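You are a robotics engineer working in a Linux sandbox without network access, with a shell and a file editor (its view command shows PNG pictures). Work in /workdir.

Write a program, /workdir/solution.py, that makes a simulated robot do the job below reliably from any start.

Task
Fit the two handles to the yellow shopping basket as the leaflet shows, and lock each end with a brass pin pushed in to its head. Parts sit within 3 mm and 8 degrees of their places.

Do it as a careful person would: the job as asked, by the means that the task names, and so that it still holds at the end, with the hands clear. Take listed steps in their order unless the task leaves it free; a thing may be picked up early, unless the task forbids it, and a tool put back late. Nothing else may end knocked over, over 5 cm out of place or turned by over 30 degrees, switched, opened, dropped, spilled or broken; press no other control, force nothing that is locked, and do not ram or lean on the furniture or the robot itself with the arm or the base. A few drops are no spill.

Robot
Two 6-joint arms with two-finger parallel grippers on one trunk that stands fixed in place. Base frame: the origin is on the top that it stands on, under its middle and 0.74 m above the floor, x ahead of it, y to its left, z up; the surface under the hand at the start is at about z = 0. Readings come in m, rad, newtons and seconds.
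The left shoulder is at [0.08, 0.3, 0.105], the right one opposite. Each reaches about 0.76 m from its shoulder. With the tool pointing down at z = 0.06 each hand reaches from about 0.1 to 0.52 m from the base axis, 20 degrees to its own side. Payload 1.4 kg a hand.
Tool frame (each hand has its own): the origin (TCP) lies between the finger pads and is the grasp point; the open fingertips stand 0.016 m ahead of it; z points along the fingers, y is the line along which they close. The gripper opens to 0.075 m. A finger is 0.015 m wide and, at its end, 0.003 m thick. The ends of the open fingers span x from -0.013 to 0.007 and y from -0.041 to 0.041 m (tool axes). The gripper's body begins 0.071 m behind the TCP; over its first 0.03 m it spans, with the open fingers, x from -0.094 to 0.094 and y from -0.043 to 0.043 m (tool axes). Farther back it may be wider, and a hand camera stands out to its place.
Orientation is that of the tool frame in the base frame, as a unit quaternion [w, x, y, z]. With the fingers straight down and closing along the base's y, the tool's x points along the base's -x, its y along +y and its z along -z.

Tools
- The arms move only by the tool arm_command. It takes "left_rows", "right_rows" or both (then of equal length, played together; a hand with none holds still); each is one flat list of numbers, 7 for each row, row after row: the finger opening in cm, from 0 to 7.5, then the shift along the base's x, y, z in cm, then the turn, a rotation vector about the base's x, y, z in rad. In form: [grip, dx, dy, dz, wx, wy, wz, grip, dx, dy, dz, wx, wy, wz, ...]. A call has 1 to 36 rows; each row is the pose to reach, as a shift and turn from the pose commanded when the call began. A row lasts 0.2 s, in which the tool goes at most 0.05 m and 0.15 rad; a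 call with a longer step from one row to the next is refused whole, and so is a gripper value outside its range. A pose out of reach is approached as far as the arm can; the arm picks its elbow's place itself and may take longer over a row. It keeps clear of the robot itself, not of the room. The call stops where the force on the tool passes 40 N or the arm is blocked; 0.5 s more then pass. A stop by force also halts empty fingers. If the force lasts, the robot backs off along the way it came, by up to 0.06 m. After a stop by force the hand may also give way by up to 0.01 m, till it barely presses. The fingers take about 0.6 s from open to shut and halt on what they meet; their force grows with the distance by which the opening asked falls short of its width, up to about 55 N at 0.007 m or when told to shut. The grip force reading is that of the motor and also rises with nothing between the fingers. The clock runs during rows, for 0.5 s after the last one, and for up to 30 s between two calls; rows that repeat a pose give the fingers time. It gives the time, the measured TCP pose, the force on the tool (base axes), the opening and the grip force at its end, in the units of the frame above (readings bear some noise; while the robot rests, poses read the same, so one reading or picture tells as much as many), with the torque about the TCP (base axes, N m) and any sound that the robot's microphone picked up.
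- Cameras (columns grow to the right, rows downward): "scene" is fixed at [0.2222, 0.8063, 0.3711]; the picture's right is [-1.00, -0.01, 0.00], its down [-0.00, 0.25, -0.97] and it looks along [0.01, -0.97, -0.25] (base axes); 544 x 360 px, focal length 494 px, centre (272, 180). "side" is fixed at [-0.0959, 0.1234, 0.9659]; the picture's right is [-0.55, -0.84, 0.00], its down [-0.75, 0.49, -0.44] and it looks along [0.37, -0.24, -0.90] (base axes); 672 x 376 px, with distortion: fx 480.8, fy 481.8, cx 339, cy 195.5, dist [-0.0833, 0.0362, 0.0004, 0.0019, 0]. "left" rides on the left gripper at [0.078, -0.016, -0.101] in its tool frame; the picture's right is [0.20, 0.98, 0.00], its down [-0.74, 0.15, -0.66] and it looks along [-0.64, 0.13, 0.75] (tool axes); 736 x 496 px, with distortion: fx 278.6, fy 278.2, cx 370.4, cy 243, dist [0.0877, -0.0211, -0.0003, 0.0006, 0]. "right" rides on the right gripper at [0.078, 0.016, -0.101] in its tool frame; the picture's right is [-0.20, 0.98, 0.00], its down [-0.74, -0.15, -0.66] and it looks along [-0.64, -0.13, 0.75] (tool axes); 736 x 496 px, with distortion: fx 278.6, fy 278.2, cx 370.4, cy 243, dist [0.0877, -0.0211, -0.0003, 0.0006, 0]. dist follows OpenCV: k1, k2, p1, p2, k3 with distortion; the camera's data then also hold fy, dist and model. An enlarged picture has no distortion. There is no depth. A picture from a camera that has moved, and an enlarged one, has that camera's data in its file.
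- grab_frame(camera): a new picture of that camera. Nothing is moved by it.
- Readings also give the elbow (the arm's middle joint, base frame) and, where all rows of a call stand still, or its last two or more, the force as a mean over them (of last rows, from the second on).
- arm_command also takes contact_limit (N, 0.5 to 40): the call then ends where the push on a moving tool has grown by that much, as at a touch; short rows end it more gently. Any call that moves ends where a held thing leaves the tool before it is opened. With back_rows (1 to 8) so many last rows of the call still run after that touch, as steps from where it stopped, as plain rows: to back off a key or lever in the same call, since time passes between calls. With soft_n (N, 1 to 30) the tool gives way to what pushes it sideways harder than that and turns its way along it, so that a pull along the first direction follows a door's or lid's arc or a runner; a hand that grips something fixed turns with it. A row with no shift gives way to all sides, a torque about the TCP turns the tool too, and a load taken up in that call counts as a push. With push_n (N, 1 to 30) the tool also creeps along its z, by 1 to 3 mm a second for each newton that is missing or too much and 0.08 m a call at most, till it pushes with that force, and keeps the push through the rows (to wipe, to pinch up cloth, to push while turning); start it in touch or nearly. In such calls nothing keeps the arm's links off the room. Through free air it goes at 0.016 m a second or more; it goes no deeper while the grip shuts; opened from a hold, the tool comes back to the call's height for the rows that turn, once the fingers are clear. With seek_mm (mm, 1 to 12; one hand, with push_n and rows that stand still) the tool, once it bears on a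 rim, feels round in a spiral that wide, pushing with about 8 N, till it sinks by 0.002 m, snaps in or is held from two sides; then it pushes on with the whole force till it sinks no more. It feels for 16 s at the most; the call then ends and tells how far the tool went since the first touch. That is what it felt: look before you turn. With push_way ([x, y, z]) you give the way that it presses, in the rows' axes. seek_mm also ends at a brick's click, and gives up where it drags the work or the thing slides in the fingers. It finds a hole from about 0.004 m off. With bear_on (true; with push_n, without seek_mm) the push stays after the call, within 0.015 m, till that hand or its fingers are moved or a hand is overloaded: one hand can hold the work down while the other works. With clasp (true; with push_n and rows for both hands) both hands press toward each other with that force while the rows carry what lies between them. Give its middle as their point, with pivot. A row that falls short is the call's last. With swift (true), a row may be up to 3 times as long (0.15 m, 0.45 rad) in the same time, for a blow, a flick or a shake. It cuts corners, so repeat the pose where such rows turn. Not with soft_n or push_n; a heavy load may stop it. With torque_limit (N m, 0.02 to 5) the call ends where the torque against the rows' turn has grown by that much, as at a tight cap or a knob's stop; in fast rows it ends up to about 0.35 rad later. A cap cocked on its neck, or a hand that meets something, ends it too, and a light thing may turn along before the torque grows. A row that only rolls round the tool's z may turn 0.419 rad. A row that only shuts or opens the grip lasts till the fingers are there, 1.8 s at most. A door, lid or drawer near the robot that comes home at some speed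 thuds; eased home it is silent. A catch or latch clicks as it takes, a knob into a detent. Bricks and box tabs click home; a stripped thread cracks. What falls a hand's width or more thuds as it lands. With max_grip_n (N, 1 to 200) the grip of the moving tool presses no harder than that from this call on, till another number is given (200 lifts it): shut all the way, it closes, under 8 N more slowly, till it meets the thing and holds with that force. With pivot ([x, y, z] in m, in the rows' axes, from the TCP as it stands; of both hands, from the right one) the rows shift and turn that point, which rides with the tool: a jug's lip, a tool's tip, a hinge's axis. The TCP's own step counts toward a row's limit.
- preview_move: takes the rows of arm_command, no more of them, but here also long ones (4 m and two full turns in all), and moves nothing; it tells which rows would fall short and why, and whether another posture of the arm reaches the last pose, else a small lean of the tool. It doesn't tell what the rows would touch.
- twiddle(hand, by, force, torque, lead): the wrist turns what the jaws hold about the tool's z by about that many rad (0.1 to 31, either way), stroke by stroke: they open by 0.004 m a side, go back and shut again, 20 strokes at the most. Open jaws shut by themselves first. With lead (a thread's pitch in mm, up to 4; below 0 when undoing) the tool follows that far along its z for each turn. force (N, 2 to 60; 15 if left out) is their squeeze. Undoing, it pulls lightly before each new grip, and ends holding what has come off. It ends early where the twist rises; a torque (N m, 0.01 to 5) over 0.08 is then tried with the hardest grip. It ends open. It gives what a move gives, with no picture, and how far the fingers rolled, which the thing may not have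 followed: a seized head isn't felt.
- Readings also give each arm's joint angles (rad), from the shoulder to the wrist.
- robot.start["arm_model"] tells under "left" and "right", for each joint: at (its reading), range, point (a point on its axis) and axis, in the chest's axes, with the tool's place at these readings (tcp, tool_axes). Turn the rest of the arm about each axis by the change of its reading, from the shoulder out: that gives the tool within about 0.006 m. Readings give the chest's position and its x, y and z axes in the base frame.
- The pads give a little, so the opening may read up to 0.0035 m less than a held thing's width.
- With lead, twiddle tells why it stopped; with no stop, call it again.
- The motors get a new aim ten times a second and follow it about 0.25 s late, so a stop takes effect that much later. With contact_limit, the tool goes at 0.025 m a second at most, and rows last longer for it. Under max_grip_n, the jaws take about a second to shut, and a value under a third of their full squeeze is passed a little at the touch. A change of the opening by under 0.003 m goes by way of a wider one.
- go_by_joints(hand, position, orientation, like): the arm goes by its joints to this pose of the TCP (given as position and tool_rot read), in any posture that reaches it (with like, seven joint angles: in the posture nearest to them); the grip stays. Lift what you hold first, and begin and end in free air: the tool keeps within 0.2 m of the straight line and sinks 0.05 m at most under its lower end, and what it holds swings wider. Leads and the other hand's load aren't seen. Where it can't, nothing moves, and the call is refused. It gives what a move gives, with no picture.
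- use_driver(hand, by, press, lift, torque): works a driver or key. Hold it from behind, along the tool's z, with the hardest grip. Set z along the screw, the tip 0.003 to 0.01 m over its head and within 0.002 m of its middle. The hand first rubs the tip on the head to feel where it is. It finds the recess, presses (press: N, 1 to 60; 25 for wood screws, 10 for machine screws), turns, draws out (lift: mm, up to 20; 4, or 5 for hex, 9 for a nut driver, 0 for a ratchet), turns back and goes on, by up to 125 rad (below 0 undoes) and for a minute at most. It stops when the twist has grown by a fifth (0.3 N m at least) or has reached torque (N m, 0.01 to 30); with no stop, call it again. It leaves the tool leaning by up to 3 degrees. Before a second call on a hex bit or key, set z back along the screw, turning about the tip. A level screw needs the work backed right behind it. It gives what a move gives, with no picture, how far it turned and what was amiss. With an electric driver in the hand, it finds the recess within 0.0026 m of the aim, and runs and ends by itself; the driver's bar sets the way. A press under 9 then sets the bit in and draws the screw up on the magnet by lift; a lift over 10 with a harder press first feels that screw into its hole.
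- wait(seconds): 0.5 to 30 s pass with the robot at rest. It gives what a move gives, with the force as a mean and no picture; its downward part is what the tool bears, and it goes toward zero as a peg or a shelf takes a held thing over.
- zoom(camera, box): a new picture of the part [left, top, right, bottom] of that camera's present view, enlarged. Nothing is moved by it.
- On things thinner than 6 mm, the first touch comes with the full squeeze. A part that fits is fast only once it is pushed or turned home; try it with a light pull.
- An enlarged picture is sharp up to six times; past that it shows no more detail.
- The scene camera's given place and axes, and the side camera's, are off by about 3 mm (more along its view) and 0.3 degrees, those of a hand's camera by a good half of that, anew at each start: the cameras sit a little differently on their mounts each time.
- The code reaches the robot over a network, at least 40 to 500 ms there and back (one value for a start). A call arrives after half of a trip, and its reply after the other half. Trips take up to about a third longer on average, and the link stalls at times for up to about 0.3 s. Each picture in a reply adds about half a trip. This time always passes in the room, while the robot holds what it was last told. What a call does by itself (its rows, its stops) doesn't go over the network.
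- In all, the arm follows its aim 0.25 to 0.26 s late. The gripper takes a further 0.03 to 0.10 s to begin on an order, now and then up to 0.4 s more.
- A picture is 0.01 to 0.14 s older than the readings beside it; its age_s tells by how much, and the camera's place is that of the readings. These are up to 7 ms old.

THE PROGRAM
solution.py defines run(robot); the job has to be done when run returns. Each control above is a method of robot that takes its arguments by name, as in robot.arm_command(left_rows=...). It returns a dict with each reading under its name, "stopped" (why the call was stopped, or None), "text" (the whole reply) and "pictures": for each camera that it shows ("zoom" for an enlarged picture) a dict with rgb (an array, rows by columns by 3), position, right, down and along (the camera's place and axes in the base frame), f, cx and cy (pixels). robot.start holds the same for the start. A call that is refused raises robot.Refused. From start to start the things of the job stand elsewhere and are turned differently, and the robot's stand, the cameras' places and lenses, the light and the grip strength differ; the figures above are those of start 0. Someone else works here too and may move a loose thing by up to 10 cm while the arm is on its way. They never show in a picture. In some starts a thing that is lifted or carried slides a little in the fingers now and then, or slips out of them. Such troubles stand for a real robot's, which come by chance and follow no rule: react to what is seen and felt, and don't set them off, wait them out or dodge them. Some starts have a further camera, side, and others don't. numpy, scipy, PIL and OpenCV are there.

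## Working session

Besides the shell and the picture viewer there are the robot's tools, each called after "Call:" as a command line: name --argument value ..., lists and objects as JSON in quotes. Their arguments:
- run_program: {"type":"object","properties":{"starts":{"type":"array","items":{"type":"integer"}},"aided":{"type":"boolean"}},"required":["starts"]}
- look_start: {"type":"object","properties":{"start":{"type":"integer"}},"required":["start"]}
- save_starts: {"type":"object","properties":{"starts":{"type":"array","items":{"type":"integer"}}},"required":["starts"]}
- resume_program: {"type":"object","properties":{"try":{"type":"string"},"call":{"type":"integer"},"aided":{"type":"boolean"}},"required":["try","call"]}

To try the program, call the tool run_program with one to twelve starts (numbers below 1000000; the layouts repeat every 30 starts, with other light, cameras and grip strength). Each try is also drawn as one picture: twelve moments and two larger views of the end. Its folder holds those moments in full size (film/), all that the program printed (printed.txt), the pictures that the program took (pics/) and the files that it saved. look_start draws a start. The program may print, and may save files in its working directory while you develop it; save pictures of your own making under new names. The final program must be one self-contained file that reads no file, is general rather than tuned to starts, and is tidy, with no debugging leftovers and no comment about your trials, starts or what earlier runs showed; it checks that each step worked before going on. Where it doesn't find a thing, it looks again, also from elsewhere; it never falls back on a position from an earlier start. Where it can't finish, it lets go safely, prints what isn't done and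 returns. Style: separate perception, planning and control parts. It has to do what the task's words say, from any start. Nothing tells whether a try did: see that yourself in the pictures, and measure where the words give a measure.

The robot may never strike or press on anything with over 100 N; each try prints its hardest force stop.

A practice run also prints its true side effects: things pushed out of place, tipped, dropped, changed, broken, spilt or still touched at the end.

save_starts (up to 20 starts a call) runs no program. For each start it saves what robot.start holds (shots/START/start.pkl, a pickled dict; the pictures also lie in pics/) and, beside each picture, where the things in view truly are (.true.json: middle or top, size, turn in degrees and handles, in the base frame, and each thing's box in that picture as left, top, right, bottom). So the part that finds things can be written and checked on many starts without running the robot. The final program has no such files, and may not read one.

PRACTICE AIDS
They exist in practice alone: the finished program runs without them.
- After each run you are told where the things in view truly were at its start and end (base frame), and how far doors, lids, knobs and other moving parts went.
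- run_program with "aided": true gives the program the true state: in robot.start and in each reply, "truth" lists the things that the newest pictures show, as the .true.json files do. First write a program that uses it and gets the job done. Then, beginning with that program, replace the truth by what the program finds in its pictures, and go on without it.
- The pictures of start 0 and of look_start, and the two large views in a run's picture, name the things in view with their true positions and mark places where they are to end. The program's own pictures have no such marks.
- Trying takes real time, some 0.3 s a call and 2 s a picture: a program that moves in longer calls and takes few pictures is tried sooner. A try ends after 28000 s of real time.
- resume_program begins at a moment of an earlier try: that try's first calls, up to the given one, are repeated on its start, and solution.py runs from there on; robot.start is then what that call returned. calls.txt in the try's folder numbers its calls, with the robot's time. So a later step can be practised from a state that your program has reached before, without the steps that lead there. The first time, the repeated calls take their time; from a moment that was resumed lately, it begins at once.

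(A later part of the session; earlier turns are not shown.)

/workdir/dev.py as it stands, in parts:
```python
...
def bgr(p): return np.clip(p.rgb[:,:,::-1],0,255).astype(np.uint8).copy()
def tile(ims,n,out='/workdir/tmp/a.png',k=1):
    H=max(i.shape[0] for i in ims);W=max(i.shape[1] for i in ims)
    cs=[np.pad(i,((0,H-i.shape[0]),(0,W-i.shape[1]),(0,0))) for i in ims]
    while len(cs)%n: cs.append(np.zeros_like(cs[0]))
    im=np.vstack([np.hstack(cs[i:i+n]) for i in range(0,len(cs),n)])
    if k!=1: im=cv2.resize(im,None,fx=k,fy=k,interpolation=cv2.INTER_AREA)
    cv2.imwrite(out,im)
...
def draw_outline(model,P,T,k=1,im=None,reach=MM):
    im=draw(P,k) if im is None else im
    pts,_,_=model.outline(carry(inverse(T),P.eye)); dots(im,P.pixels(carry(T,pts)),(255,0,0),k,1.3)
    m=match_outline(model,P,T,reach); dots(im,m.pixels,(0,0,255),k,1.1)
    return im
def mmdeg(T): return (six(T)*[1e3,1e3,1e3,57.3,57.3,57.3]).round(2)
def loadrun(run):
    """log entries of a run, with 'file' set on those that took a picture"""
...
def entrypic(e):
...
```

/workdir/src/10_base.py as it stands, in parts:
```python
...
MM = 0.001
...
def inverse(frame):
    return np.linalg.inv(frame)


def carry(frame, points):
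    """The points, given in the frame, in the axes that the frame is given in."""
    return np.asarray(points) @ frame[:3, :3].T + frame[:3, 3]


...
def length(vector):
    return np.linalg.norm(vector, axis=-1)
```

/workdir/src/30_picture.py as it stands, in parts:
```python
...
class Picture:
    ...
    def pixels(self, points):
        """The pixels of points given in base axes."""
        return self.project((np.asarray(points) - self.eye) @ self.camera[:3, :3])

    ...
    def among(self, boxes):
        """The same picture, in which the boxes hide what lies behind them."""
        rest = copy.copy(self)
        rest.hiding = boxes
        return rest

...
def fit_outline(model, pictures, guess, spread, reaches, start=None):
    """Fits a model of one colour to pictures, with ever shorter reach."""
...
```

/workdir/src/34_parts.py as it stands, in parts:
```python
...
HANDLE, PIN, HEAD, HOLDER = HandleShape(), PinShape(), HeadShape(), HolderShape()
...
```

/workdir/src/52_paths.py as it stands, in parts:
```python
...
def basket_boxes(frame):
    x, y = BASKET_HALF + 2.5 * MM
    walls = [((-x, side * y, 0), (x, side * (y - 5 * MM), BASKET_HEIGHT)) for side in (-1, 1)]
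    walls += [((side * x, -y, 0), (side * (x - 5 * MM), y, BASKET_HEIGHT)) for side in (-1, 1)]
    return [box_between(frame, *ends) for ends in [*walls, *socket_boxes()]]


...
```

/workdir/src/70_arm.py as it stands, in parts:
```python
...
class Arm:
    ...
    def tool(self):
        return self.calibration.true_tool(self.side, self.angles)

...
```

Call:
run_program --starts '[0,1,2,3,4,5,6,7]' --aided true

```text
start 0: the program ran to its end; ended at 465 s after 324 calls; force stops 0; side effects: none; picture: runs/022_start0/film.png
truly, at the start (base frame, m): shopping basket middle [0.208, -0.104, 0.055], turned -78.0 degrees; basket handle middle [0.216, 0.07, 0.065], turned -69.0 degrees; brass pin middle [0.333, 0.098, 0.006], turned 71.0 degrees; brass pin middle [0.373, -0.026, 0.006], turned -106.0 degrees; basket handle middle [0.309, -0.286, 0.065], turned -83.0 degrees; brass pin middle [0.187, -0.28, 0.006], turned 163.0 degrees; brass pin middle [0.365, -0.089, 0.006], turned 143.0 degrees; wing nut middle [0.325, 0.32, 0.01], turned -70.0 degrees; wing nut middle [0.325, 0.245, 0.01], turned -20.0 degrees; handle holder middle [0.312, -0.31, 0.012], turned -83.0 degrees; brass spacer middle [0.265, 0.275, 0.011], turned -90.0 degrees; brass spacer middle [0.265, 0.325, 0.011], turned -90.0 degrees; strap guide middle [0.265, 0.22, 0.017], turned -90.0 degrees; roller middle [0.2, 0.305, 0.011], turned -90.0 degrees; roller middle [0.2, 0.235, 0.011], turned -90.0 degrees; cover plate middle [0.376, 0.51, 0.017], turned -90.0 degrees
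truly, at the end (base frame, m): shopping basket middle [0.203, -0.078, 0.055], turned -74.0 degrees; basket handle middle [0.181, -0.001, 0.133], turned -74.0 degrees; brass pin middle [0.276, -0.149, 0.089], turned 16.0 degrees; brass pin middle [0.373, -0.026, 0.006], turned -106.0 degrees; basket handle middle [0.226, -0.156, 0.133], turned -74.0 degrees; brass pin middle [0.187, -0.28, 0.006], turned 163.0 degrees; brass pin middle [0.181, -0.18, 0.088], turned 18.0 degrees; handle holder middle [0.312, -0.31, 0.012], turned -83.0 degrees; brass spacer middle [0.265, 0.325, 0.011], turned -90.0 degrees; brass spacer middle [0.265, 0.275, 0.011], turned -90.0 degrees; wing nut middle [0.325, 0.32, 0.01], turned -70.0 degrees; roller middle [0.2, 0.305, 0.011], turned -90.0 degrees; strap guide middle [0.265, 0.22, 0.017], turned -90.0 degrees; wing nut middle [0.325, 0.245, 0.01], turned -20.0 degrees; roller middle [0.2, 0.235, 0.011], turned -90.0 degrees; straightener base middle [0.26, 0.523, 0.03], turned -90.0 degrees
Trouble: a pin is not in its hole. 322
Not done: 0 of 2 handles and 3 of 4 pins.
real 718 s cpu 119 calls 324 sim 464.6

start 1: the program ran to its end; ended at 353 s after 310 calls; force stops 0; side effects: none; picture: runs/022_start1/film.png
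truly, at the start (base frame, m): shopping basket middle [0.372, 0.046, 0.055], turned -92.0 degrees; basket handle middle [0.275, 0.198, 0.065], turned -95.0 degrees; brass pin middle [0.155, 0.083, 0.006], turned 69.0 degrees; brass pin middle [0.167, 0.196, 0.006], turned -95.0 degrees; basket handle middle [0.254, -0.106, 0.065], turned -87.0 degrees; brass pin middle [0.214, 0.029, 0.006], turned 148.0 degrees; brass pin middle [0.369, -0.145, 0.006], turned 77.0 degrees; wing nut middle [0.325, 0.395, 0.01], turned -20.0 degrees; handle holder middle [0.278, 0.223, 0.012], turned -95.0 degrees; strap guide middle [0.265, 0.37, 0.017], turned -90.0 degrees; brass spacer middle [0.265, 0.425, 0.011], turned -90.0 degrees; wing nut middle [0.325, 0.47, 0.01], turned -70.0 degrees; roller middle [0.2, 0.385, 0.011], turned -90.0 degrees; leaflet middle [0.607, 0.173, 0.133], turned -91.0 degrees; handle holder middle [0.255, -0.131, 0.012], turned -87.0 degrees; brass spacer middle [0.265, 0.475, 0.011], turned -90.0 degrees
truly, at the end (base frame, m): shopping basket middle [0.372, 0.038, 0.055], turned -91.0 degrees; basket handle middle [0.374, 0.119, 0.133], turned -91.0 degrees; brass pin middle [0.155, 0.083, 0.006], turned 69.0 degrees; brass pin middle [0.167, 0.196, 0.006], turned -95.0 degrees; basket handle middle [0.242, -0.099, 0.084], turned -89.0 degrees; brass pin middle [0.214, 0.029, 0.006], turned 148.0 degrees; brass pin middle [0.369, -0.145, 0.006], turned 77.0 degrees; strap guide middle [0.265, 0.37, 0.017], turned -90.0 degrees; roller middle [0.2, 0.385, 0.011], turned -90.0 degrees; brass spacer middle [0.265, 0.425, 0.011], turned -90.0 degrees; wing nut middle [0.325, 0.395, 0.01], turned -20.0 degrees; handle holder middle [0.277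, 0.223, 0.012], turned -96.0 degrees; roller middle [0.2, 0.455, 0.011], turned -90.0 degrees; brass spacer middle [0.265, 0.475, 0.011], turned -90.0 degrees; wing nut middle [0.325, 0.47, 0.01], turned -70.0 degrees; handle holder middle [0.255, -0.131, 0.012], turned -87.0 degrees
Trouble: a handle does not go into its sockets. 298
Not done: 1 of 2 handles and 4 of 4 pins.
real 613 s cpu 60 calls 310 sim 352.8

start 2: the program ran to its end; ended at 358 s after 177 calls; force stops 1, the hardest at 43 N; side effects: shop handle is still touched; picture: runs/022_start2/film.png
truly, at the start (base frame, m): shopping basket middle [0.329, 0.065, 0.055], turned -104.0 degrees; basket handle middle [0.257, 0.22, 0.065], turned -85.0 degrees; brass pin middle [0.417, 0.309, 0.006], turned -153.0 degrees; brass pin middle [0.368, 0.259, 0.006], turned 44.0 degrees; basket handle middle [0.257, -0.085, 0.065], turned -90.0 degrees; brass pin middle [0.087, -0.093, 0.006], turned 95.0 degrees; brass pin middle [0.362, -0.157, 0.006], turned -74.0 degrees; wing nut middle [0.325, 0.395, 0.01], turned -20.0 degrees; strap guide middle [0.265, 0.37, 0.017], turned -90.0 degrees; handle holder middle [0.255, 0.245, 0.012], turned -85.0 degrees; brass spacer middle [0.265, 0.425, 0.011], turned -90.0 degrees; wing nut middle [0.325, 0.47, 0.01], turned -70.0 degrees; roller middle [0.2, 0.385, 0.011], turned -90.0 degrees; brass spacer middle [0.265, 0.475, 0.011], turned -90.0 degrees; leaflet middle [0.574, 0.107, 0.133], turned -91.0 degrees; handle holder middle [0.257, -0.11, 0.012], turned -90.0 degrees
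truly, at the end (base frame, m): shopping basket middle [0.378, -0.424, 0.285], turned 81.0 degrees; basket handle middle [0.29, -0.491, 0.264], turned 80.0 degrees; brass pin middle [0.417, 0.309, 0.006], turned -153.0 degrees; brass pin middle [0.368, 0.259, 0.006], turned 44.0 degrees; basket handle middle [0.314, -0.332, 0.267], turned 81.0 degrees; brass pin middle [0.087, -0.093, 0.006], turned 95.0 degrees; brass pin middle [0.362, -0.157, 0.006], turned -74.0 degrees; strap guide middle [0.265, 0.37, 0.017], turned -90.0 degrees; handle holder middle [0.254, 0.245, 0.012], turned -85.0 degrees; wing nut middle [0.325, 0.395, 0.01], turned -20.0 degrees; brass spacer middle [0.265, 0.425, 0.011], turned -90.0 degrees; roller middle [0.2, 0.385, 0.011], turned -90.0 degrees; brass spacer middle [0.265, 0.475, 0.011], turned -90.0 degrees; roller middle [0.2, 0.455, 0.011], turned -90.0 degrees; wing nut middle [0.325, 0.47, 0.01], turned -70.0 degrees; handle holder middle [0.257, -0.112, 0.012], turned -90.0 degrees
Trouble: the right arm was stopped: out of reach. 168
While clearing the right hand: the right arm was stopped: stopped in row 2 (right hand): the force on the tool passed its limit at 43 N (the readings are from after the stop); the commanded pose is now the measured one.
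Not done: 1 of 2 handles and 4 of 4 pins.
real 566 s cpu 68 calls 177 sim 357.3

start 3: the program ran to its end; ended at 386 s after 276 calls; force stops 0; side effects: none; picture: runs/022_start3/film.png
truly, at the start (base frame, m): shopping basket middle [0.294, 0.01, 0.055], turned -91.0 degrees; basket handle middle [0.223, 0.222, 0.065], turned -93.0 degrees; brass pin middle [0.162, -0.002, 0.006], turned -169.0 degrees; basket handle middle [0.325, -0.198, 0.065], turned -103.0 degrees; brass pin middle [0.065, -0.164, 0.006], turned 54.0 degrees; brass pin middle [0.318, -0.125, 0.006], turned -160.0 degrees; wing nut middle [0.325, 0.345, 0.01], turned -20.0 degrees; handle holder middle [0.32, -0.223, 0.012], turned -103.0 degrees; strap guide middle [0.265, 0.32, 0.017], turned -90.0 degrees; wing nut middle [0.325, 0.42, 0.01], turned -70.0 degrees; brass spacer middle [0.265, 0.375, 0.011], turned -90.0 degrees; handle holder middle [0.225, 0.247, 0.012], turned -93.0 degrees; brass spacer middle [0.265, 0.425, 0.011], turned -90.0 degrees; roller middle [0.2, 0.335, 0.011], turned -90.0 degrees; roller middle [0.2, 0.405, 0.011], turned -90.0 degrees; leaflet middle [0.566, 0.03, 0.133], turned -104.0 degrees
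truly, at the end (base frame, m): shopping basket middle [0.299, -0.011, 0.055], turned -88.0 degrees; basket handle middle [0.297, 0.069, 0.133], turned -88.0 degrees; brass pin middle [0.187, 0.005, 0.005], turned 13.0 degrees; brass pin middle [0.247, 0.075, 0.089], turned -175.0 degrees; basket handle middle [0.302, -0.092, 0.133], turned -88.0 degrees; brass pin middle [0.065, -0.164, 0.006], turned 54.0 degrees; brass pin middle [0.318, -0.125, 0.006], turned -160.0 degrees; strap guide middle [0.265, 0.32, 0.017], turned -90.0 degrees; brass spacer middle [0.265, 0.375, 0.011], turned -90.0 degrees; wing nut middle [0.325, 0.345, 0.01], turned -20.0 degrees; roller middle [0.2, 0.335, 0.011], turned -90.0 degrees; brass spacer middle [0.265, 0.425, 0.011], turned -90.0 degrees; handle holder middle [0.225, 0.247, 0.012], turned -93.0 degrees; wing nut middle [0.325, 0.42, 0.01], turned -70.0 degrees; roller middle [0.2, 0.405, 0.011], turned -90.0 degrees; handle holder middle [0.319, -0.223, 0.012], turned -103.0 degrees
Trouble: the fingers did not get a proper hold. 273
Not done: 0 of 2 handles and 3 of 4 pins.
real 615 s cpu 83 calls 276 sim 386.4

start 4: the program ran to its end; ended at 276 s after 221 calls; force stops 0; side effects: none; picture: runs/022_start4/film.png
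truly, at the start (base frame, m): shopping basket middle [0.29, 0.06, 0.055], turned -90.0 degrees; basket handle middle [0.232, 0.252, 0.065], turned -105.0 degrees; brass pin middle [0.179, 0.183, 0.006], turned 66.0 degrees; brass pin middle [0.356, 0.186, 0.006], turned -8.0 degrees; basket handle middle [0.191, -0.13, 0.065], turned -96.0 degrees; brass pin middle [0.1, 0.061, 0.006], turned 173.0 degrees; brass pin middle [0.328, -0.09, 0.006], turned 86.0 degrees; wing nut middle [0.325, 0.395, 0.01], turned -20.0 degrees; strap guide middle [0.265, 0.37, 0.017], turned -90.0 degrees; handle holder middle [0.238, 0.276, 0.012], turned -105.0 degrees; brass spacer middle [0.265, 0.425, 0.011], turned -90.0 degrees; wing nut middle [0.325, 0.47, 0.01], turned -70.0 degrees; roller middle [0.2, 0.385, 0.011], turned -90.0 degrees; brass spacer middle [0.265, 0.475, 0.011], turned -90.0 degrees; leaflet middle [0.517, 0.057, 0.133], turned -91.0 degrees; roller middle [0.2, 0.455, 0.011], turned -90.0 degrees
truly, at the end (base frame, m): shopping basket middle [0.292, 0.064, 0.055], turned -90.0 degrees; basket handle middle [0.228, 0.247, 0.084], turned -103.0 degrees; brass pin middle [0.179, 0.183, 0.006], turned 66.0 degrees; brass pin middle [0.356, 0.186, 0.006], turned -8.0 degrees; basket handle middle [0.293, -0.016, 0.133], turned -90.0 degrees; brass pin middle [0.1, 0.061, 0.006], turned 173.0 degrees; brass pin middle [0.328, -0.09, 0.006], turned 86.0 degrees; strap guide middle [0.265, 0.37, 0.017], turned -90.0 degrees; handle holder middle [0.238, 0.276, 0.012], turned -105.0 degrees; wing nut middle [0.325, 0.395, 0.01], turned -20.0 degrees; brass spacer middle [0.265, 0.425, 0.011], turned -90.0 degrees; roller middle [0.2, 0.385, 0.011],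 turned -90.0 degrees; brass spacer middle [0.265, 0.475, 0.011], turned -90.0 degrees; roller middle [0.2, 0.455, 0.011], turned -90.0 degrees; wing nut middle [0.325, 0.47, 0.01], turned -70.0 degrees; handle holder middle [0.188, -0.155, 0.012], turned -96.0 degrees
Trouble: a handle does not go into its sockets. 209
Not done: 1 of 2 handles and 4 of 4 pins.
real 501 s cpu 58 calls 221 sim 275.7

start 5: the program ran to its end; ended at 601 s after 482 calls; force stops 0; side effects: none; picture: runs/022_start5/film.png
truly, at the start (base frame, m): shopping basket middle [0.28, 0.047, 0.055], turned -91.0 degrees; basket handle middle [0.389, 0.271, 0.065], turned -65.0 degrees; brass pin middle [0.165, 0.214, 0.006], turned -149.0 degrees; brass pin middle [0.284, 0.174, 0.006], turned -81.0 degrees; basket handle middle [0.253, -0.091, 0.065], turned -86.0 degrees; brass pin middle [0.11, -0.143, 0.006], turned 73.0 degrees; brass pin middle [0.404, -0.136, 0.006], turned 37.0 degrees; handle holder middle [0.378, 0.294, 0.012], turned -65.0 degrees; wing nut middle [0.325, 0.395, 0.01], turned -20.0 degrees; strap guide middle [0.265, 0.37, 0.017], turned -90.0 degrees; brass spacer middle [0.265, 0.425, 0.011], turned -90.0 degrees; wing nut middle [0.325, 0.47, 0.01], turned -70.0 degrees; roller middle [0.2, 0.385, 0.011], turned -90.0 degrees; handle holder middle [0.254, -0.116, 0.012], turned -86.0 degrees; roller middle [0.2, 0.455, 0.011], turned -90.0 degrees; leaflet middle [0.586, 0.006, 0.133], turned -88.0 degrees
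truly, at the end (base frame, m): shopping basket middle [0.267, 0.135, 0.055], turned -83.0 degrees; basket handle middle [0.256, 0.215, 0.133], turned -83.0 degrees; brass pin middle [0.165, 0.214, 0.006], turned -149.0 degrees; brass pin middle [0.275, 0.214, 0.005], turned 97.0 degrees; basket handle middle [0.277, 0.055, 0.133], turned -83.0 degrees; brass pin middle [0.349, 0.032, 0.006], turned 63.0 degrees; brass pin middle [0.229, 0.041, 0.089], turned 7.0 degrees; strap guide middle [0.265, 0.37, 0.017], turned -90.0 degrees; handle holder middle [0.378, 0.294, 0.012], turned -65.0 degrees; wing nut middle [0.325, 0.395, 0.01], turned -20.0 degrees; brass spacer middle [0.265, 0.425, 0.011], turned -90.0 degrees; roller middle [0.2, 0.385, 0.011], turned -90.0 degrees; brass spacer middle [0.265, 0.475, 0.011], turned -90.0 degrees; wing nut middle [0.325, 0.47, 0.01], turned -70.0 degrees; roller middle [0.2, 0.455, 0.011], turned -90.0 degrees; handle holder middle [0.254, -0.116, 0.012], turned -86.0 degrees
Trouble: a pin is not in its hole. 479
Not done: 0 of 2 handles and 3 of 4 pins.
real 877 s cpu 85 calls 482 sim 600.9

start 6: the program ran to its end; ended at 499 s after 411 calls; force stops 0; side effects: none; picture: runs/022_start6/film.png
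truly, at the start (base frame, m): shopping basket middle [0.29, 0.01, 0.055], turned -90.0 degrees; basket handle middle [0.268, 0.2, 0.065], turned -102.0 degrees; brass pin middle [0.197, 0.119, 0.006], turned -87.0 degrees; brass pin middle [0.389, 0.116, 0.006], turned 97.0 degrees; basket handle middle [0.235, -0.171, 0.065], turned -106.0 degrees; brass pin middle [0.095, 0.016, 0.006], turned 46.0 degrees; brass pin middle [0.354, -0.111, 0.006], turned -80.0 degrees; wing nut middle [0.325, 0.345, 0.01], turned -20.0 degrees; strap guide middle [0.265, 0.32, 0.017], turned -90.0 degrees; handle holder middle [0.273, 0.224, 0.012], turned -102.0 degrees; wing nut middle [0.325, 0.42, 0.01], turned -70.0 degrees; handle holder middle [0.228, -0.195, 0.012], turned -106.0 degrees; roller middle [0.2, 0.335, 0.011], turned -90.0 degrees; leaflet middle [0.573, 0.094, 0.133], turned -97.0 degrees; cover plate middle [0.376, 0.61, 0.017], turned -90.0 degrees; plate rest middle [0.375, 0.61, 0.007], turned -90.0 degrees
truly, at the end (base frame, m): shopping basket middle [0.294, 0.064, 0.055], turned -92.0 degrees; basket handle middle [0.297, 0.145, 0.133], turned -92.0 degrees; brass pin middle [0.19, 0.141, 0.005], turned 99.0 degrees; brass pin middle [0.386, 0.141, 0.006], turned -84.0 degrees; basket handle middle [0.292, -0.017, 0.133], turned -91.0 degrees; brass pin middle [0.342, -0.028, 0.088], turned -1.0 degrees; strap guide middle [0.265, 0.32, 0.017], turned -90.0 degrees; brass spacer middle [0.265, 0.375, 0.011], turned -90.0 degrees; wing nut middle [0.325, 0.345, 0.01], turned -20.0 degrees; roller middle [0.2, 0.335, 0.011], turned -90.0 degrees; brass spacer middle [0.265, 0.425, 0.011], turned -90.0 degrees; handle holder middle [0.273, 0.224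, 0.012], turned -102.0 degrees; roller middle [0.2, 0.405, 0.011], turned -90.0 degrees; wing nut middle [0.325, 0.42, 0.01], turned -70.0 degrees; handle holder middle [0.228, -0.195, 0.012], turned -106.0 degrees; straightener base middle [0.26, 0.622, 0.03], turned -90.0 degrees
Trouble: the basket is not in sight. 410
Not done: 0 of 2 handles and 3 of 4 pins.
real 801 s cpu 91 calls 411 sim 499.4

start 7: the program ran to its end; ended at 256 s after 228 calls; force stops 0; side effects: none; picture: runs/022_start7/film.png
truly, at the start (base frame, m): shopping basket middle [0.332, -0.052, 0.055], turned 84.0 degrees; basket handle middle [0.216, 0.095, 0.065], turned -87.0 degrees; brass pin middle [0.043, 0.146, 0.006], turned -19.0 degrees; brass pin middle [0.384, 0.179, 0.006], turned -118.0 degrees; basket handle middle [0.26, -0.215, 0.065], turned -90.0 degrees; brass pin middle [0.247, -0.364, 0.006], turned 139.0 degrees; brass pin middle [0.484, -0.251, 0.006], turned 55.0 degrees; wing nut middle [0.325, 0.295, 0.01], turned -20.0 degrees; wing nut middle [0.325, 0.37, 0.01], turned -70.0 degrees; strap guide middle [0.265, 0.27, 0.017], turned -90.0 degrees; brass spacer middle [0.265, 0.325, 0.011], turned -90.0 degrees; brass spacer middle [0.265, 0.375, 0.011], turned -90.0 degrees; handle holder middle [0.26, -0.24, 0.012], turned -90.0 degrees; roller middle [0.2, 0.285, 0.011], turned -90.0 degrees; roller middle [0.2, 0.355, 0.011], turned -90.0 degrees; handle holder middle [0.215, 0.12, 0.012], turned -87.0 degrees
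truly, at the end (base frame, m): shopping basket middle [0.332, -0.05, 0.055], turned 84.0 degrees; basket handle middle [0.215, 0.095, 0.065], turned -88.0 degrees; brass pin middle [0.043, 0.146, 0.006], turned -19.0 degrees; brass pin middle [0.384, 0.179, 0.006], turned -118.0 degrees; basket handle middle [0.324, -0.13, 0.133], turned -96.0 degrees; brass pin middle [0.247, -0.364, 0.006], turned 139.0 degrees; strap guide middle [0.265, 0.27, 0.017], turned -90.0 degrees; brass spacer middle [0.265, 0.325, 0.011], turned -90.0 degrees; brass spacer middle [0.265, 0.375, 0.011], turned -90.0 degrees; wing nut middle [0.325, 0.295, 0.01], turned -20.0 degrees; wing nut middle [0.325, 0.37, 0.01], turned -70.0 degrees; roller middle [0.2, 0.355, 0.011], turned -90.0 degrees; roller middle [0.2, 0.285, 0.011], turned -90.0 degrees; handle holder middle [0.26, -0.24, 0.012], turned -90.0 degrees; handle holder middle [0.215, 0.12, 0.012], turned -87.0 degrees; cover plate middle [0.376, 0.56, 0.017], turned -90.0 degrees
Trouble: a handle does not go into its sockets. 220
Not done: 1 of 2 handles and 4 of 4 pins.
real 482 s cpu 50 calls 228 sim 256.4
```

```bash
cd /workdir && for s in 1 4; do echo "== $s"; grep -n "STEP\|guide\|TROUBLE\|seated\|call" runs/022_start$s/trace.txt | cut -d: -f2- | sed 's/((0, -\?8[01], 133), 0)//' | cut -c1-150 | awk '/STEP/{n++} n>=2' | head -24; done; echo == 2; tail -22 runs/022_start2/trace.txt | grep -v "look" | cut -c1-200
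```

```text
== 1
138 201s STEP seat_handle -1.0 room -1.0 [-27.8   0.  106.8   0.  145.    0. ] penalty 0.0014
152 224s guide [ 3.   2.1 41.8  2.9  2.5 36.5] [-2.  -2.  -1.9] [((1, 81, 133), 0), ((5, -78, 172), 3)]
159 229s guide [ 2.6 -4.9 38.7  2.5 -2.5 36.1] [2.1 2.3 2.1] [((1, 81, 133), 0), ((0, -81, 170), 1)]
164 233s guide [-2.   4.1 37.5 -2.1  2.2 38.1] [-1.9 -3.  -3.1] [((1, 81, 133), 0), ((-4, -76, 171), 1)]
168 236s guide [-1.2  1.9 36.9 -1.2  1.7 38.3] [ 0.2  0.8 -0.3] [((1, 81, 133), 0), ((-3, -78, 171), 1)]
175 241s guide [ 2.4 -4.1 38.4  2.4 -2.9 36.8] [0.7 1.2 1.6] [((1, 81, 133), 0), ((-1, -80, 171), 1)]
184 248s guide [ 2.2 -2.6 34.1  2.2 -1.8 35. ] [1.  1.  2.3] [((1, 81, 133), 0), ((-3, -78, 168), 1)]
187 250s guide [ 1.5 -4.8 34.2  1.5 -3.7 34.7] [0.2 1.  0.9] [((1, 81, 133), 0), ((-4, -79, 167), 1)]
194 256s guide [-4.2  6.4 39.1 -4.2  3.6 40.1] [-0.3 -0.5 -0.6] [((1, 81, 133), 0), ((-5, -76, 173), 0)]
201 261s guide [ 1.7 -3.  39.   1.7 -1.1 37.5] [0.5 2.5 0.9] [((1, 81, 133), 0), ((-1, -79, 171), 1)]
206 265s guide [-1.6  2.6 37.9 -1.6  1.  38.8] [0.6 0.9 0.6] [((1, 81, 133), 0), ((-3, -79, 171), 1)]
209 266s guide [ 2.2 -2.6 38.4  2.1 -1.4 37.2] [1.1 1.2 0.8] [((1, 81, 133), 0), ((0, -80, 171), 1)]
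216 272s guide [ 3.4 -3.4 33.8  3.4 -2.5 35.7] [0.8 1.5 3.4] [((1, 81, 133), 0), ((-3, -79, 168), 1)]
219 273s guide [-0.9 -0.8 35.9 -0.9 -1.3 36.8] [-0.8 -1.3 -1.3] [((1, 81, 133), 0), ((-4, -80, 170), 1)]
226 279s guide [ 0.7 -1.1 39.3  0.7 -0.4 39. ] [ 0.3 -0.3  0.7] [((1, 81, 133), 0), ((-2, -78, 172), 1)]
232 283s guide [-0.4  3.4 38.3 -0.4  2.2 39.6] [-1.2 -0.7 -1.6] [((1, 81, 133), 0), ((-2, -77, 172), 1)]
237 287s guide [ 1.1 -1.8 38.6  1.1 -1.5 37.6] [-2.  -2.8 -2. ] [((1, 81, 133), 0), ((0, -80, 171), 1)]
242 290s guide [-1.4  1.5 36.6 -1.4  1.5 36.6] [2.4 2.3 2.6] [((1, 81, 133), 0), ((-2, -78, 170), 1)]
253 299s guide [ 5.5 -8.3 24.9  5.4 -5.7 25.1] [1.6 1.2 1.7] [((1, 81, 133), 0), ((-1, -80, 158), 1)]
255 299s guide [ 5.6 -8.5 24.9  5.5 -5.8 25.2] [1.6 1.2 1.7] [((1, 81, 133), 0), ((-1, -80, 158), 1)]
258 302s guide [ 1.   0.2 42.3  1.   0.  43.2] [-0.7 -1.9 -0.9] [((1, 81, 133), 0), ((0, -80, 176), 1)]
265 308s guide [ 1.  -1.8 38.7  1.  -0.9 37.6] [1.2 0.9 0.2] [((1, 81, 133), 0), ((-1, -79, 171), 1)]
270 311s guide [-0.8  2.3 37.4 -0.8  1.2 38.2] [-0.9 -2.1 -2.1] [((1, 81, 133), 0), ((-2, -78, 171), 1)]
277 316s guide [ 1.6 -1.5 40.2  1.6  0.  39.3] [ 0.5 -0.8 -1.1] [((1, 81, 133), 0), ((-1, -79, 173), 1)]
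== 4
107 180s STEP seat_handle 1.0 room -1.0 [-17.7   0.  111.8   0.  160.    0. ] penalty 0.0008
121 201s guide [ 2.4  2.7 44.   2.3  0.9 48.1] [ 0.1  0.7 -0.6] [((0, 81, 181), 3), ((1, -81, 133), 0)]
126 204s guide [-0.  -0.5 37.9 -0.  -0.3 37. ] [ 0.8 -0.7  0.1] [((0, 77, 173), 2), ((1, -81, 133), 0)]
131 207s guide [ 1.2  4.2 31.1  1.2  2.  32.6] [ 1.2 -0.4  6.5] [((-1, 78, 168), 2), ]
134 209s guide [ 1.2  3.9 31.2  1.1  1.7 31.2] [-0.8  0.5 -1.7] [((0, 78, 167), 2), ((1, -80, 133), 0)]
141 214s guide [-3.2 -7.5 38.4 -3.3 -4.6 35. ] [ 0.  -0.3 -1.6] [((-2, 78, 174), 0), ((1, -80, 133), 0)]
148 218s guide [ 1.3  4.6 38.4  1.3  3.1 40.6] [-0.5 -1.7 -0.8] [((-1, 79, 175), 6), ((1, -80, 133), 0)]
152 221s guide [-0.1 -0.9 39.1 -0.1 -0.4 39. ] [ 0.9 -0.5  0.6] [((0, 78, 174), 2), ((1, -80, 133), 0)]
158 225s guide [ 1.9  6.1 28.8  1.9  4.1 30.7] [-0.2  0.1  3.6] [((-1, 80, 165), 2), ((1, -80, 133), 0)]
161 226s guide [-0.4 -3.2 34.5 -0.5 -1.6 33.5] [-0.8 -0.4 -0.9] [((1, 79, 170), 2), ((1, -80, 133), 0)]
168 231s guide [ 1.   4.2 37.5  1.   3.2 38.2] [-0.2  0.4 -1.3] [((0, 81, 173), 3), ((1, -80, 133), 0)]
173 234s guide [ 0.9  0.7 37.7  0.9  0.9 37.7] [ 0.  -0.2  0.6] [((1, 79, 173), 2), ((1, -80, 133), 0)]
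178 237s guide [-0.3  2.9 31.1 -0.4  0.2 32.6] [ 0.6 -0.2  7. ] [((-3, 78, 168), 1), ((1, -80, 133), 0)]
181 238s guide [ 0.5 -2.5 33.6  0.5 -3.1 33.9] [-0.2  0.   0.1] [((0, 76, 169), 2), ((1, -80, 133), 0)]
188 243s guide [ 1.1  1.5 37.   1.1  1.5 36.7] [-0.2  1.1 -0.6] [((1, 80, 172), 1), ((1, -80, 133), 0)]
195 248s guide [-0.3 -1.6 38.8 -0.3 -1.2 38.6] [-1.1 -0.2 -2.4] [((0, 78, 174), 1), ((1, -80, 133), 0)]
202 253s guide [ 0.8  0.3 38.7  0.8  0.7 38.6] [-0.1 -0.2 -1.5] [((0, 79, 174), 2), ((1, -80, 133), 0)]
208 256s guide [ 0.4  3.8 31.2  0.4  2.  32.9] [ 1.5 -1.3  9.2] [((-2, 79, 168), 2), ((1, -80, 133), 0)]
209 258s TROUBLE a handle does not go into its sockets
== 2
143 292s handle 0.92 216 [ 0.1  0.2 -0.8  0.1  0.1  0.1]
143 292s guide [-0.7 -0.  37.6 -0.7  0.6 37.5] [0.5 2.3 1.1] [((1, 81, 133), 0), ((0, -78, 171), 1)]
148 297s handle 0.93 189 [-0.2 -0.4 -1.7 -0.3 -1.9 -0.1]
148 297s guide [ 0.1 -1.1 22.7  0.  -1.8 26.1] [-1.  -0.4  0.9] [((1, 81, 133), 0), ((-2, -80, 158), 2)]
154 303s handle 0.89 154 [-0.4  0.5 -0.4  0.4 -0.2 -0.4]
154 303s guide [ 0.9 -0.8  7.1  0.8 -2.1 11. ] [-0.5  1.6  0.8] [((1, 81, 133), 0), ((-2, -80, 143), 2)]
158 308s handle 0.92 154 [ 0.4 -0.2  0.6 -0.2 -0.1  0.2]
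158 308s guide [ 1.1 -0.9  4.2  1.  -2.1  8.6] [-0.7  0.6  4.4] [((0, 80, 133), 0), ((-2, -80, 140), 2)]
161 311s handle 0.79 163 [ 0.3 -0.5 -0.8 -0.2  0.3 -0.2]
161 311s guide [ 0.6 -0.2  4.6  0.6 -1.6  7.8] [ 0.3 -0.5 -2.2] [((1, 88, 144), 5), ((-1, -75, 163), 3)]
167 319s handle 0.68 160 [-0.6 -0.4 -0.  -0.2  0.1 -0.2]
167 319s guide [ 0.6  0.4  5.1  0.5 -1.3  8.4] [ 0.8 -3.6 -4. ] [((2, 90, 167), 8), ((2, -71, 195), 5)]
168 331s    [call arm_command None {'right hand out of reach, approached as far as the arm can': 'row 1 (row 1: joint 4 at its end (1 is at the shoulder); short by 0.006 m and 0.017 rad)'} ]
168 331s TROUBLE the right arm was stopped: out of reach
175 347s    [call arm_command stopped in row 2 (right hand): the force on the tool passed its limit at 43 N (the readings are from after the stop); the commanded pose is now the measured one {'stops s
176 354s    [call arm_command None {'stops so far': '1, the hardest at 43 N'} ]
177 357s    [call arm_command None {'stops so far': '1, the hardest at 43 N'} ]
```

```bash
cd /workdir && cat > t.py <<'E'
from dev import *
import sys
run=sys.argv[1]; lo,hi=int(sys.argv[2]),int(sys.argv[3])
L=loadrun('runs/'+run)
ims=[]
for i,e in enumerate(L):
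    if lo<=e['n']<=hi and e['name']=='zoom':
        x=L[i+1]['extra']; h=list(x['held'])[0]; tool=x[h][0]; H=tool@x['held'][h]; B=x['basket']
        t=[t for t in e['truth'] if t['name']=='basket handle' and t['centre'][2]>.15]
        P=entrypic(e); 
        print(e['n'],'held',mmdeg(inverse(x['held'][h])),'tool tilt',np.degrees(np.arcsin(tool[2,1])).round(1),'true',[(t['tilt'],t['yaw']) for t in t],'eye',(carry(inverse(H),P.eye)*1e3).round())
        ims.append(draw_outline(HANDLE,P,H))
tile(ims[:4],2)
E
python t.py 022_start1 150 180
```

```text
152 held [-36.96  -0.66 112.52   0.32 141.82  -0.83] tool tilt -0.0 true [(3, -91.0)] eye [-207.  204.   84.]
159 held [-41.95   4.59 112.11   1.42 140.84  -1.18] tool tilt -0.2 true [(1, -91.0)] eye [-200.  214.   92.]
164 held [-39.76   1.45 112.39   0.33 140.94  -1.25] tool tilt -0.5 true [(1, -93.0)] eye [-201.  199.   98.]
168 held [-36.97  -0.99 112.88   0.26 141.75  -0.83] tool tilt -0.9 true [(1, -91.0)] eye [-198.  202.  102.]
175 held [-41.37   3.16 111.76   1.31 140.65  -1.28] tool tilt -0.7 true [(1, -91.0)] eye [-202.  211.   95.]
```

View /workdir/tmp/a.png

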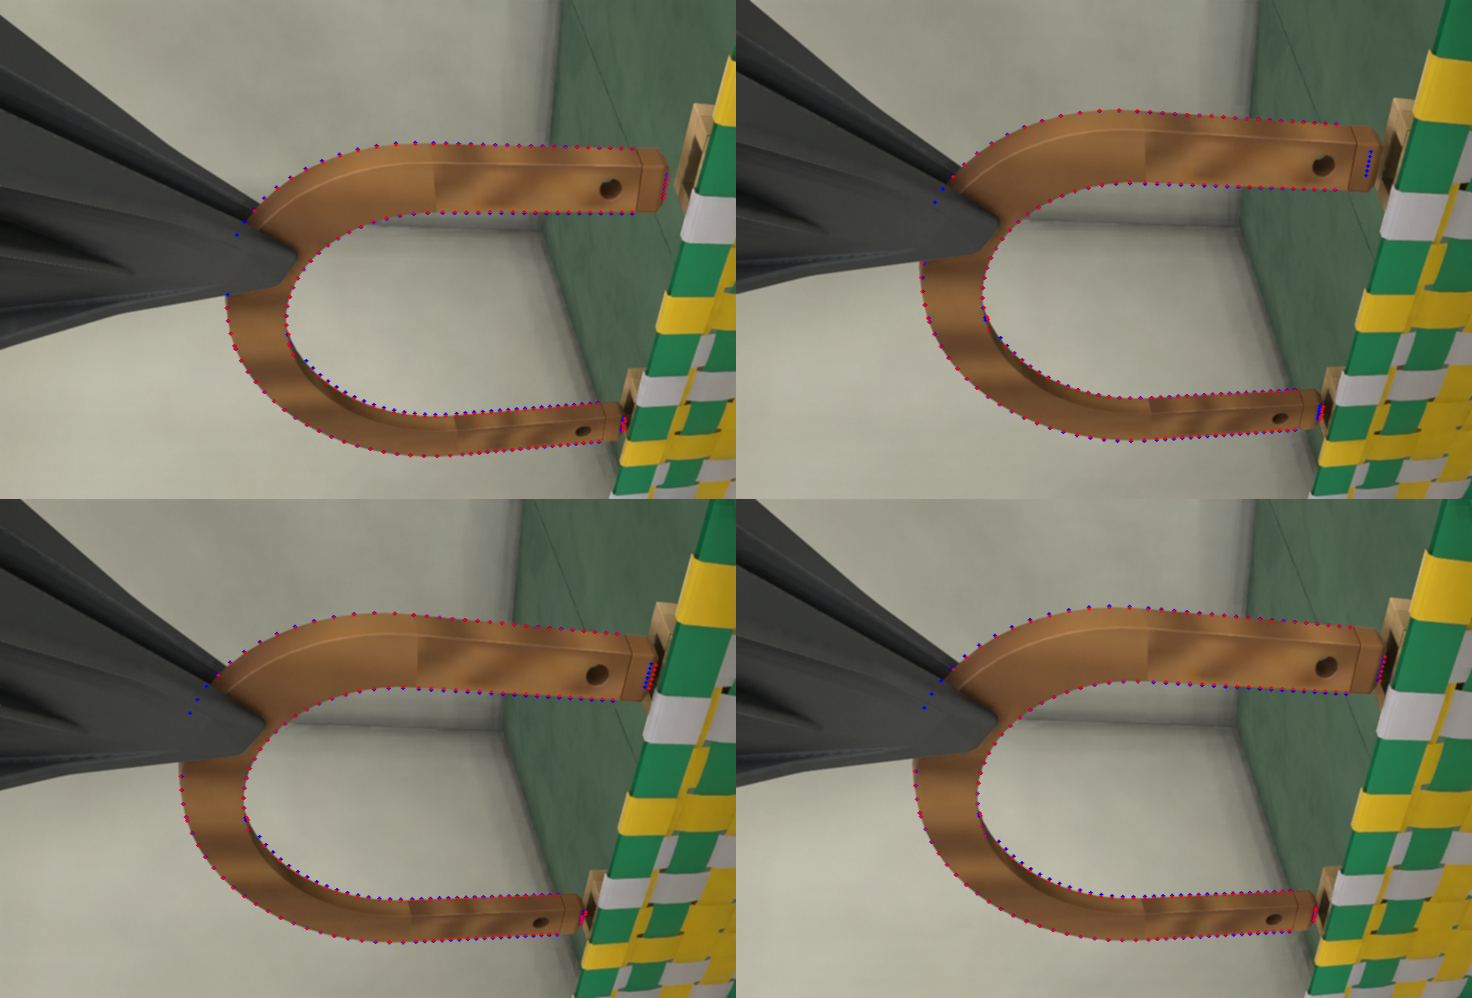

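```bash
cd /workdir && cat > t.py <<'E'
from dev import *
import sys
for s in range(8):
    L=loadrun(f'runs/022_start{s}')
    print(s,{(t['name'],tuple(t['size'])) for e in L for t in e['truth'] or [] if t['name'] in('basket handle','shopping basket','brass pin')})
L=loadrun('runs/022_start1')
for i,e in enumerate(L):
    if 150<=e['n']<=168 and e['name']=='zoom':
        x=L[i+1]['extra']; h=list(x['held'])[0]; tool=x[h][0]; H=tool@x['held'][h]; B=x['basket']
        Z=entrypic(e); W=entrypic(L[i-1]); W.camera=Z.camera
        Z=Z.among(basket_boxes(B)); W=W.among(basket_boxes(B))
        for name,ps in (('zoom',[Z]),('whole',[W]),('both',[W,Z])):
            F=H
            for k in range(4):
                f=fit_outline(HANDLE,ps,F,np.array([.02,.02,.02,.1,.1,.1]),MM*np.array([4,3,2,2,1.5,1.5,1,1]))
                F=f.frame
            print(e['n'],name,mmdeg(inverse(F)@tool),'%.2f'%f.likeness,f.edges,(np.sqrt(np.diag(np.linalg.inv(f.information)))*[1e3,1e3,1e3,57,57,57]).round(2))
E
python t.py
```

```text
0 {('basket handle', (0.007, 0.114, 0.119)), ('brass pin', (0.011, 0.011, 0.031)), ('shopping basket', (0.179, 0.214, 0.11))}
1 {('basket handle', (0.007, 0.114, 0.119)), ('brass pin', (0.011, 0.011, 0.031)), ('shopping basket', (0.179, 0.214, 0.11))}
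2 {('basket handle', (0.007, 0.114, 0.119)), ('brass pin', (0.011, 0.011, 0.031)), ('shopping basket', (0.179, 0.214, 0.11))}
3 {('basket handle', (0.007, 0.114, 0.119)), ('brass pin', (0.011, 0.011, 0.031)), ('shopping basket', (0.179, 0.214, 0.11))}
4 {('basket handle', (0.007, 0.114, 0.119)), ('brass pin', (0.011, 0.011, 0.031)), ('shopping basket', (0.179, 0.214, 0.11))}
5 {('basket handle', (0.007, 0.114, 0.119)), ('brass pin', (0.011, 0.011, 0.031)), ('shopping basket', (0.179, 0.214, 0.11))}
6 {('basket handle', (0.007, 0.114, 0.119)), ('brass pin', (0.011, 0.011, 0.031)), ('shopping basket', (0.179, 0.214, 0.11))}
7 {('basket handle', (0.007, 0.114, 0.119)), ('brass pin', (0.011, 0.011, 0.031)), ('shopping basket', (0.179, 0.214, 0.11))}
152 zoom [-36.91  -0.81 112.42   0.23 141.6   -1.22] 0.82 132 [0.31 0.31 0.06 0.14 0.15 0.11]
152 whole [-37.91   0.58 112.62   0.59 141.84  -0.93] 0.82 131 [0.44 0.44 0.1  0.21 0.21 0.18]
152 both [-36.84  -0.61 112.6    0.34 141.91  -0.84] 0.78 251 [0.29 0.28 0.05 0.13 0.14 0.1 ]
159 zoom [-37.71   0.26 112.85  -0.05 141.57  -0.93] 0.79 127 [0.29 0.29 0.06 0.14 0.15 0.12]
159 whole [-43.98   7.6  112.12   2.96 140.96  -1.63] 0.72 116 [0.81 1.   0.12 0.29 0.37 0.3 ]
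159 both [-42.96   6.38 112.6    2.38 141.57  -0.37] 0.86 273 [0.61 0.71 0.06 0.2  0.24 0.19]
164 zoom [-37.63  -0.37 112.85  -0.02 141.54  -0.94] 0.81 130 [0.29 0.28 0.06 0.14 0.16 0.11]
164 whole [-43.97   7.02 113.08   2.64 141.9   -0.11] 0.77 123 [1.15 1.29 0.11 0.36 0.46 0.34]
164 both [-43.25   5.86 112.86   2.5  141.7   -0.19] 0.85 273 [0.64 0.7  0.06 0.19 0.25 0.18]
168 zoom [-36.78  -1.23 112.85   0.23 141.76  -0.9 ] 0.81 129 [0.3  0.29 0.07 0.14 0.16 0.11]
168 whole [-37.67  -1.08 112.43  -0.5  140.92  -1.16] 0.79 126 [0.47 0.45 0.1  0.22 0.24 0.18]
168 both [-36.87  -1.09 112.88   0.19 141.76  -0.75] 0.79 254 [0.27 0.26 0.06 0.13 0.14 0.1 ]
```

```bash
cd /workdir && cat > t.py <<'E'
from dev import *
ims=[]
for s in (1,4,7,0,3,5):
    L=loadrun(f'runs/022_start{s}')
    es=[(i,e) for i,e in enumerate(L[:-1]) if e['name']=='zoom' and L[i+1]['extra']['held'] and e['kw']['camera'] not in L[i+1]['extra']['held']]
    k=0 if s in(0,3,5) else -1
    i,e=es[k]
    if k: i,e=[(i,e) for i,e in es if list(L[i+1]['extra']['held'])==list(L[es[-1][0]+1]['extra']['held'])][0]
    x=L[i+1]['extra']; h=list(x['held'])[0]; H=x[h][0]@x['held'][h]
    P=entrypic(e); print(s,e['n'],(carry(inverse(H),P.eye)*1e3).round())
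    im=bgr(P); leg=min((-1,1),key=lambda l:length(carry(H,(l*.05,0,0))-P.eye))
    u,v=P.pixels(carry(H,np.array([leg*.05,0,.012]))).astype(int)
    im=np.pad(im,((100,100),(100,100),(0,0)))[v:v+200,u:u+200]
    ims.append(cv2.resize(im,None,fx=2.4,fy=2.4,interpolation=cv2.INTER_CUBIC))
tile(ims,3)
E
python t.py
```

```text
1 152 [-207.  204.   84.]
4 121 [-104. -195.  156.]
7 110 [-126. -268.  132.]
0 70 [-85. 245. 134.]
3 72 [ -78. -265.  160.]
5 68 [ -9. 229. 168.]
```

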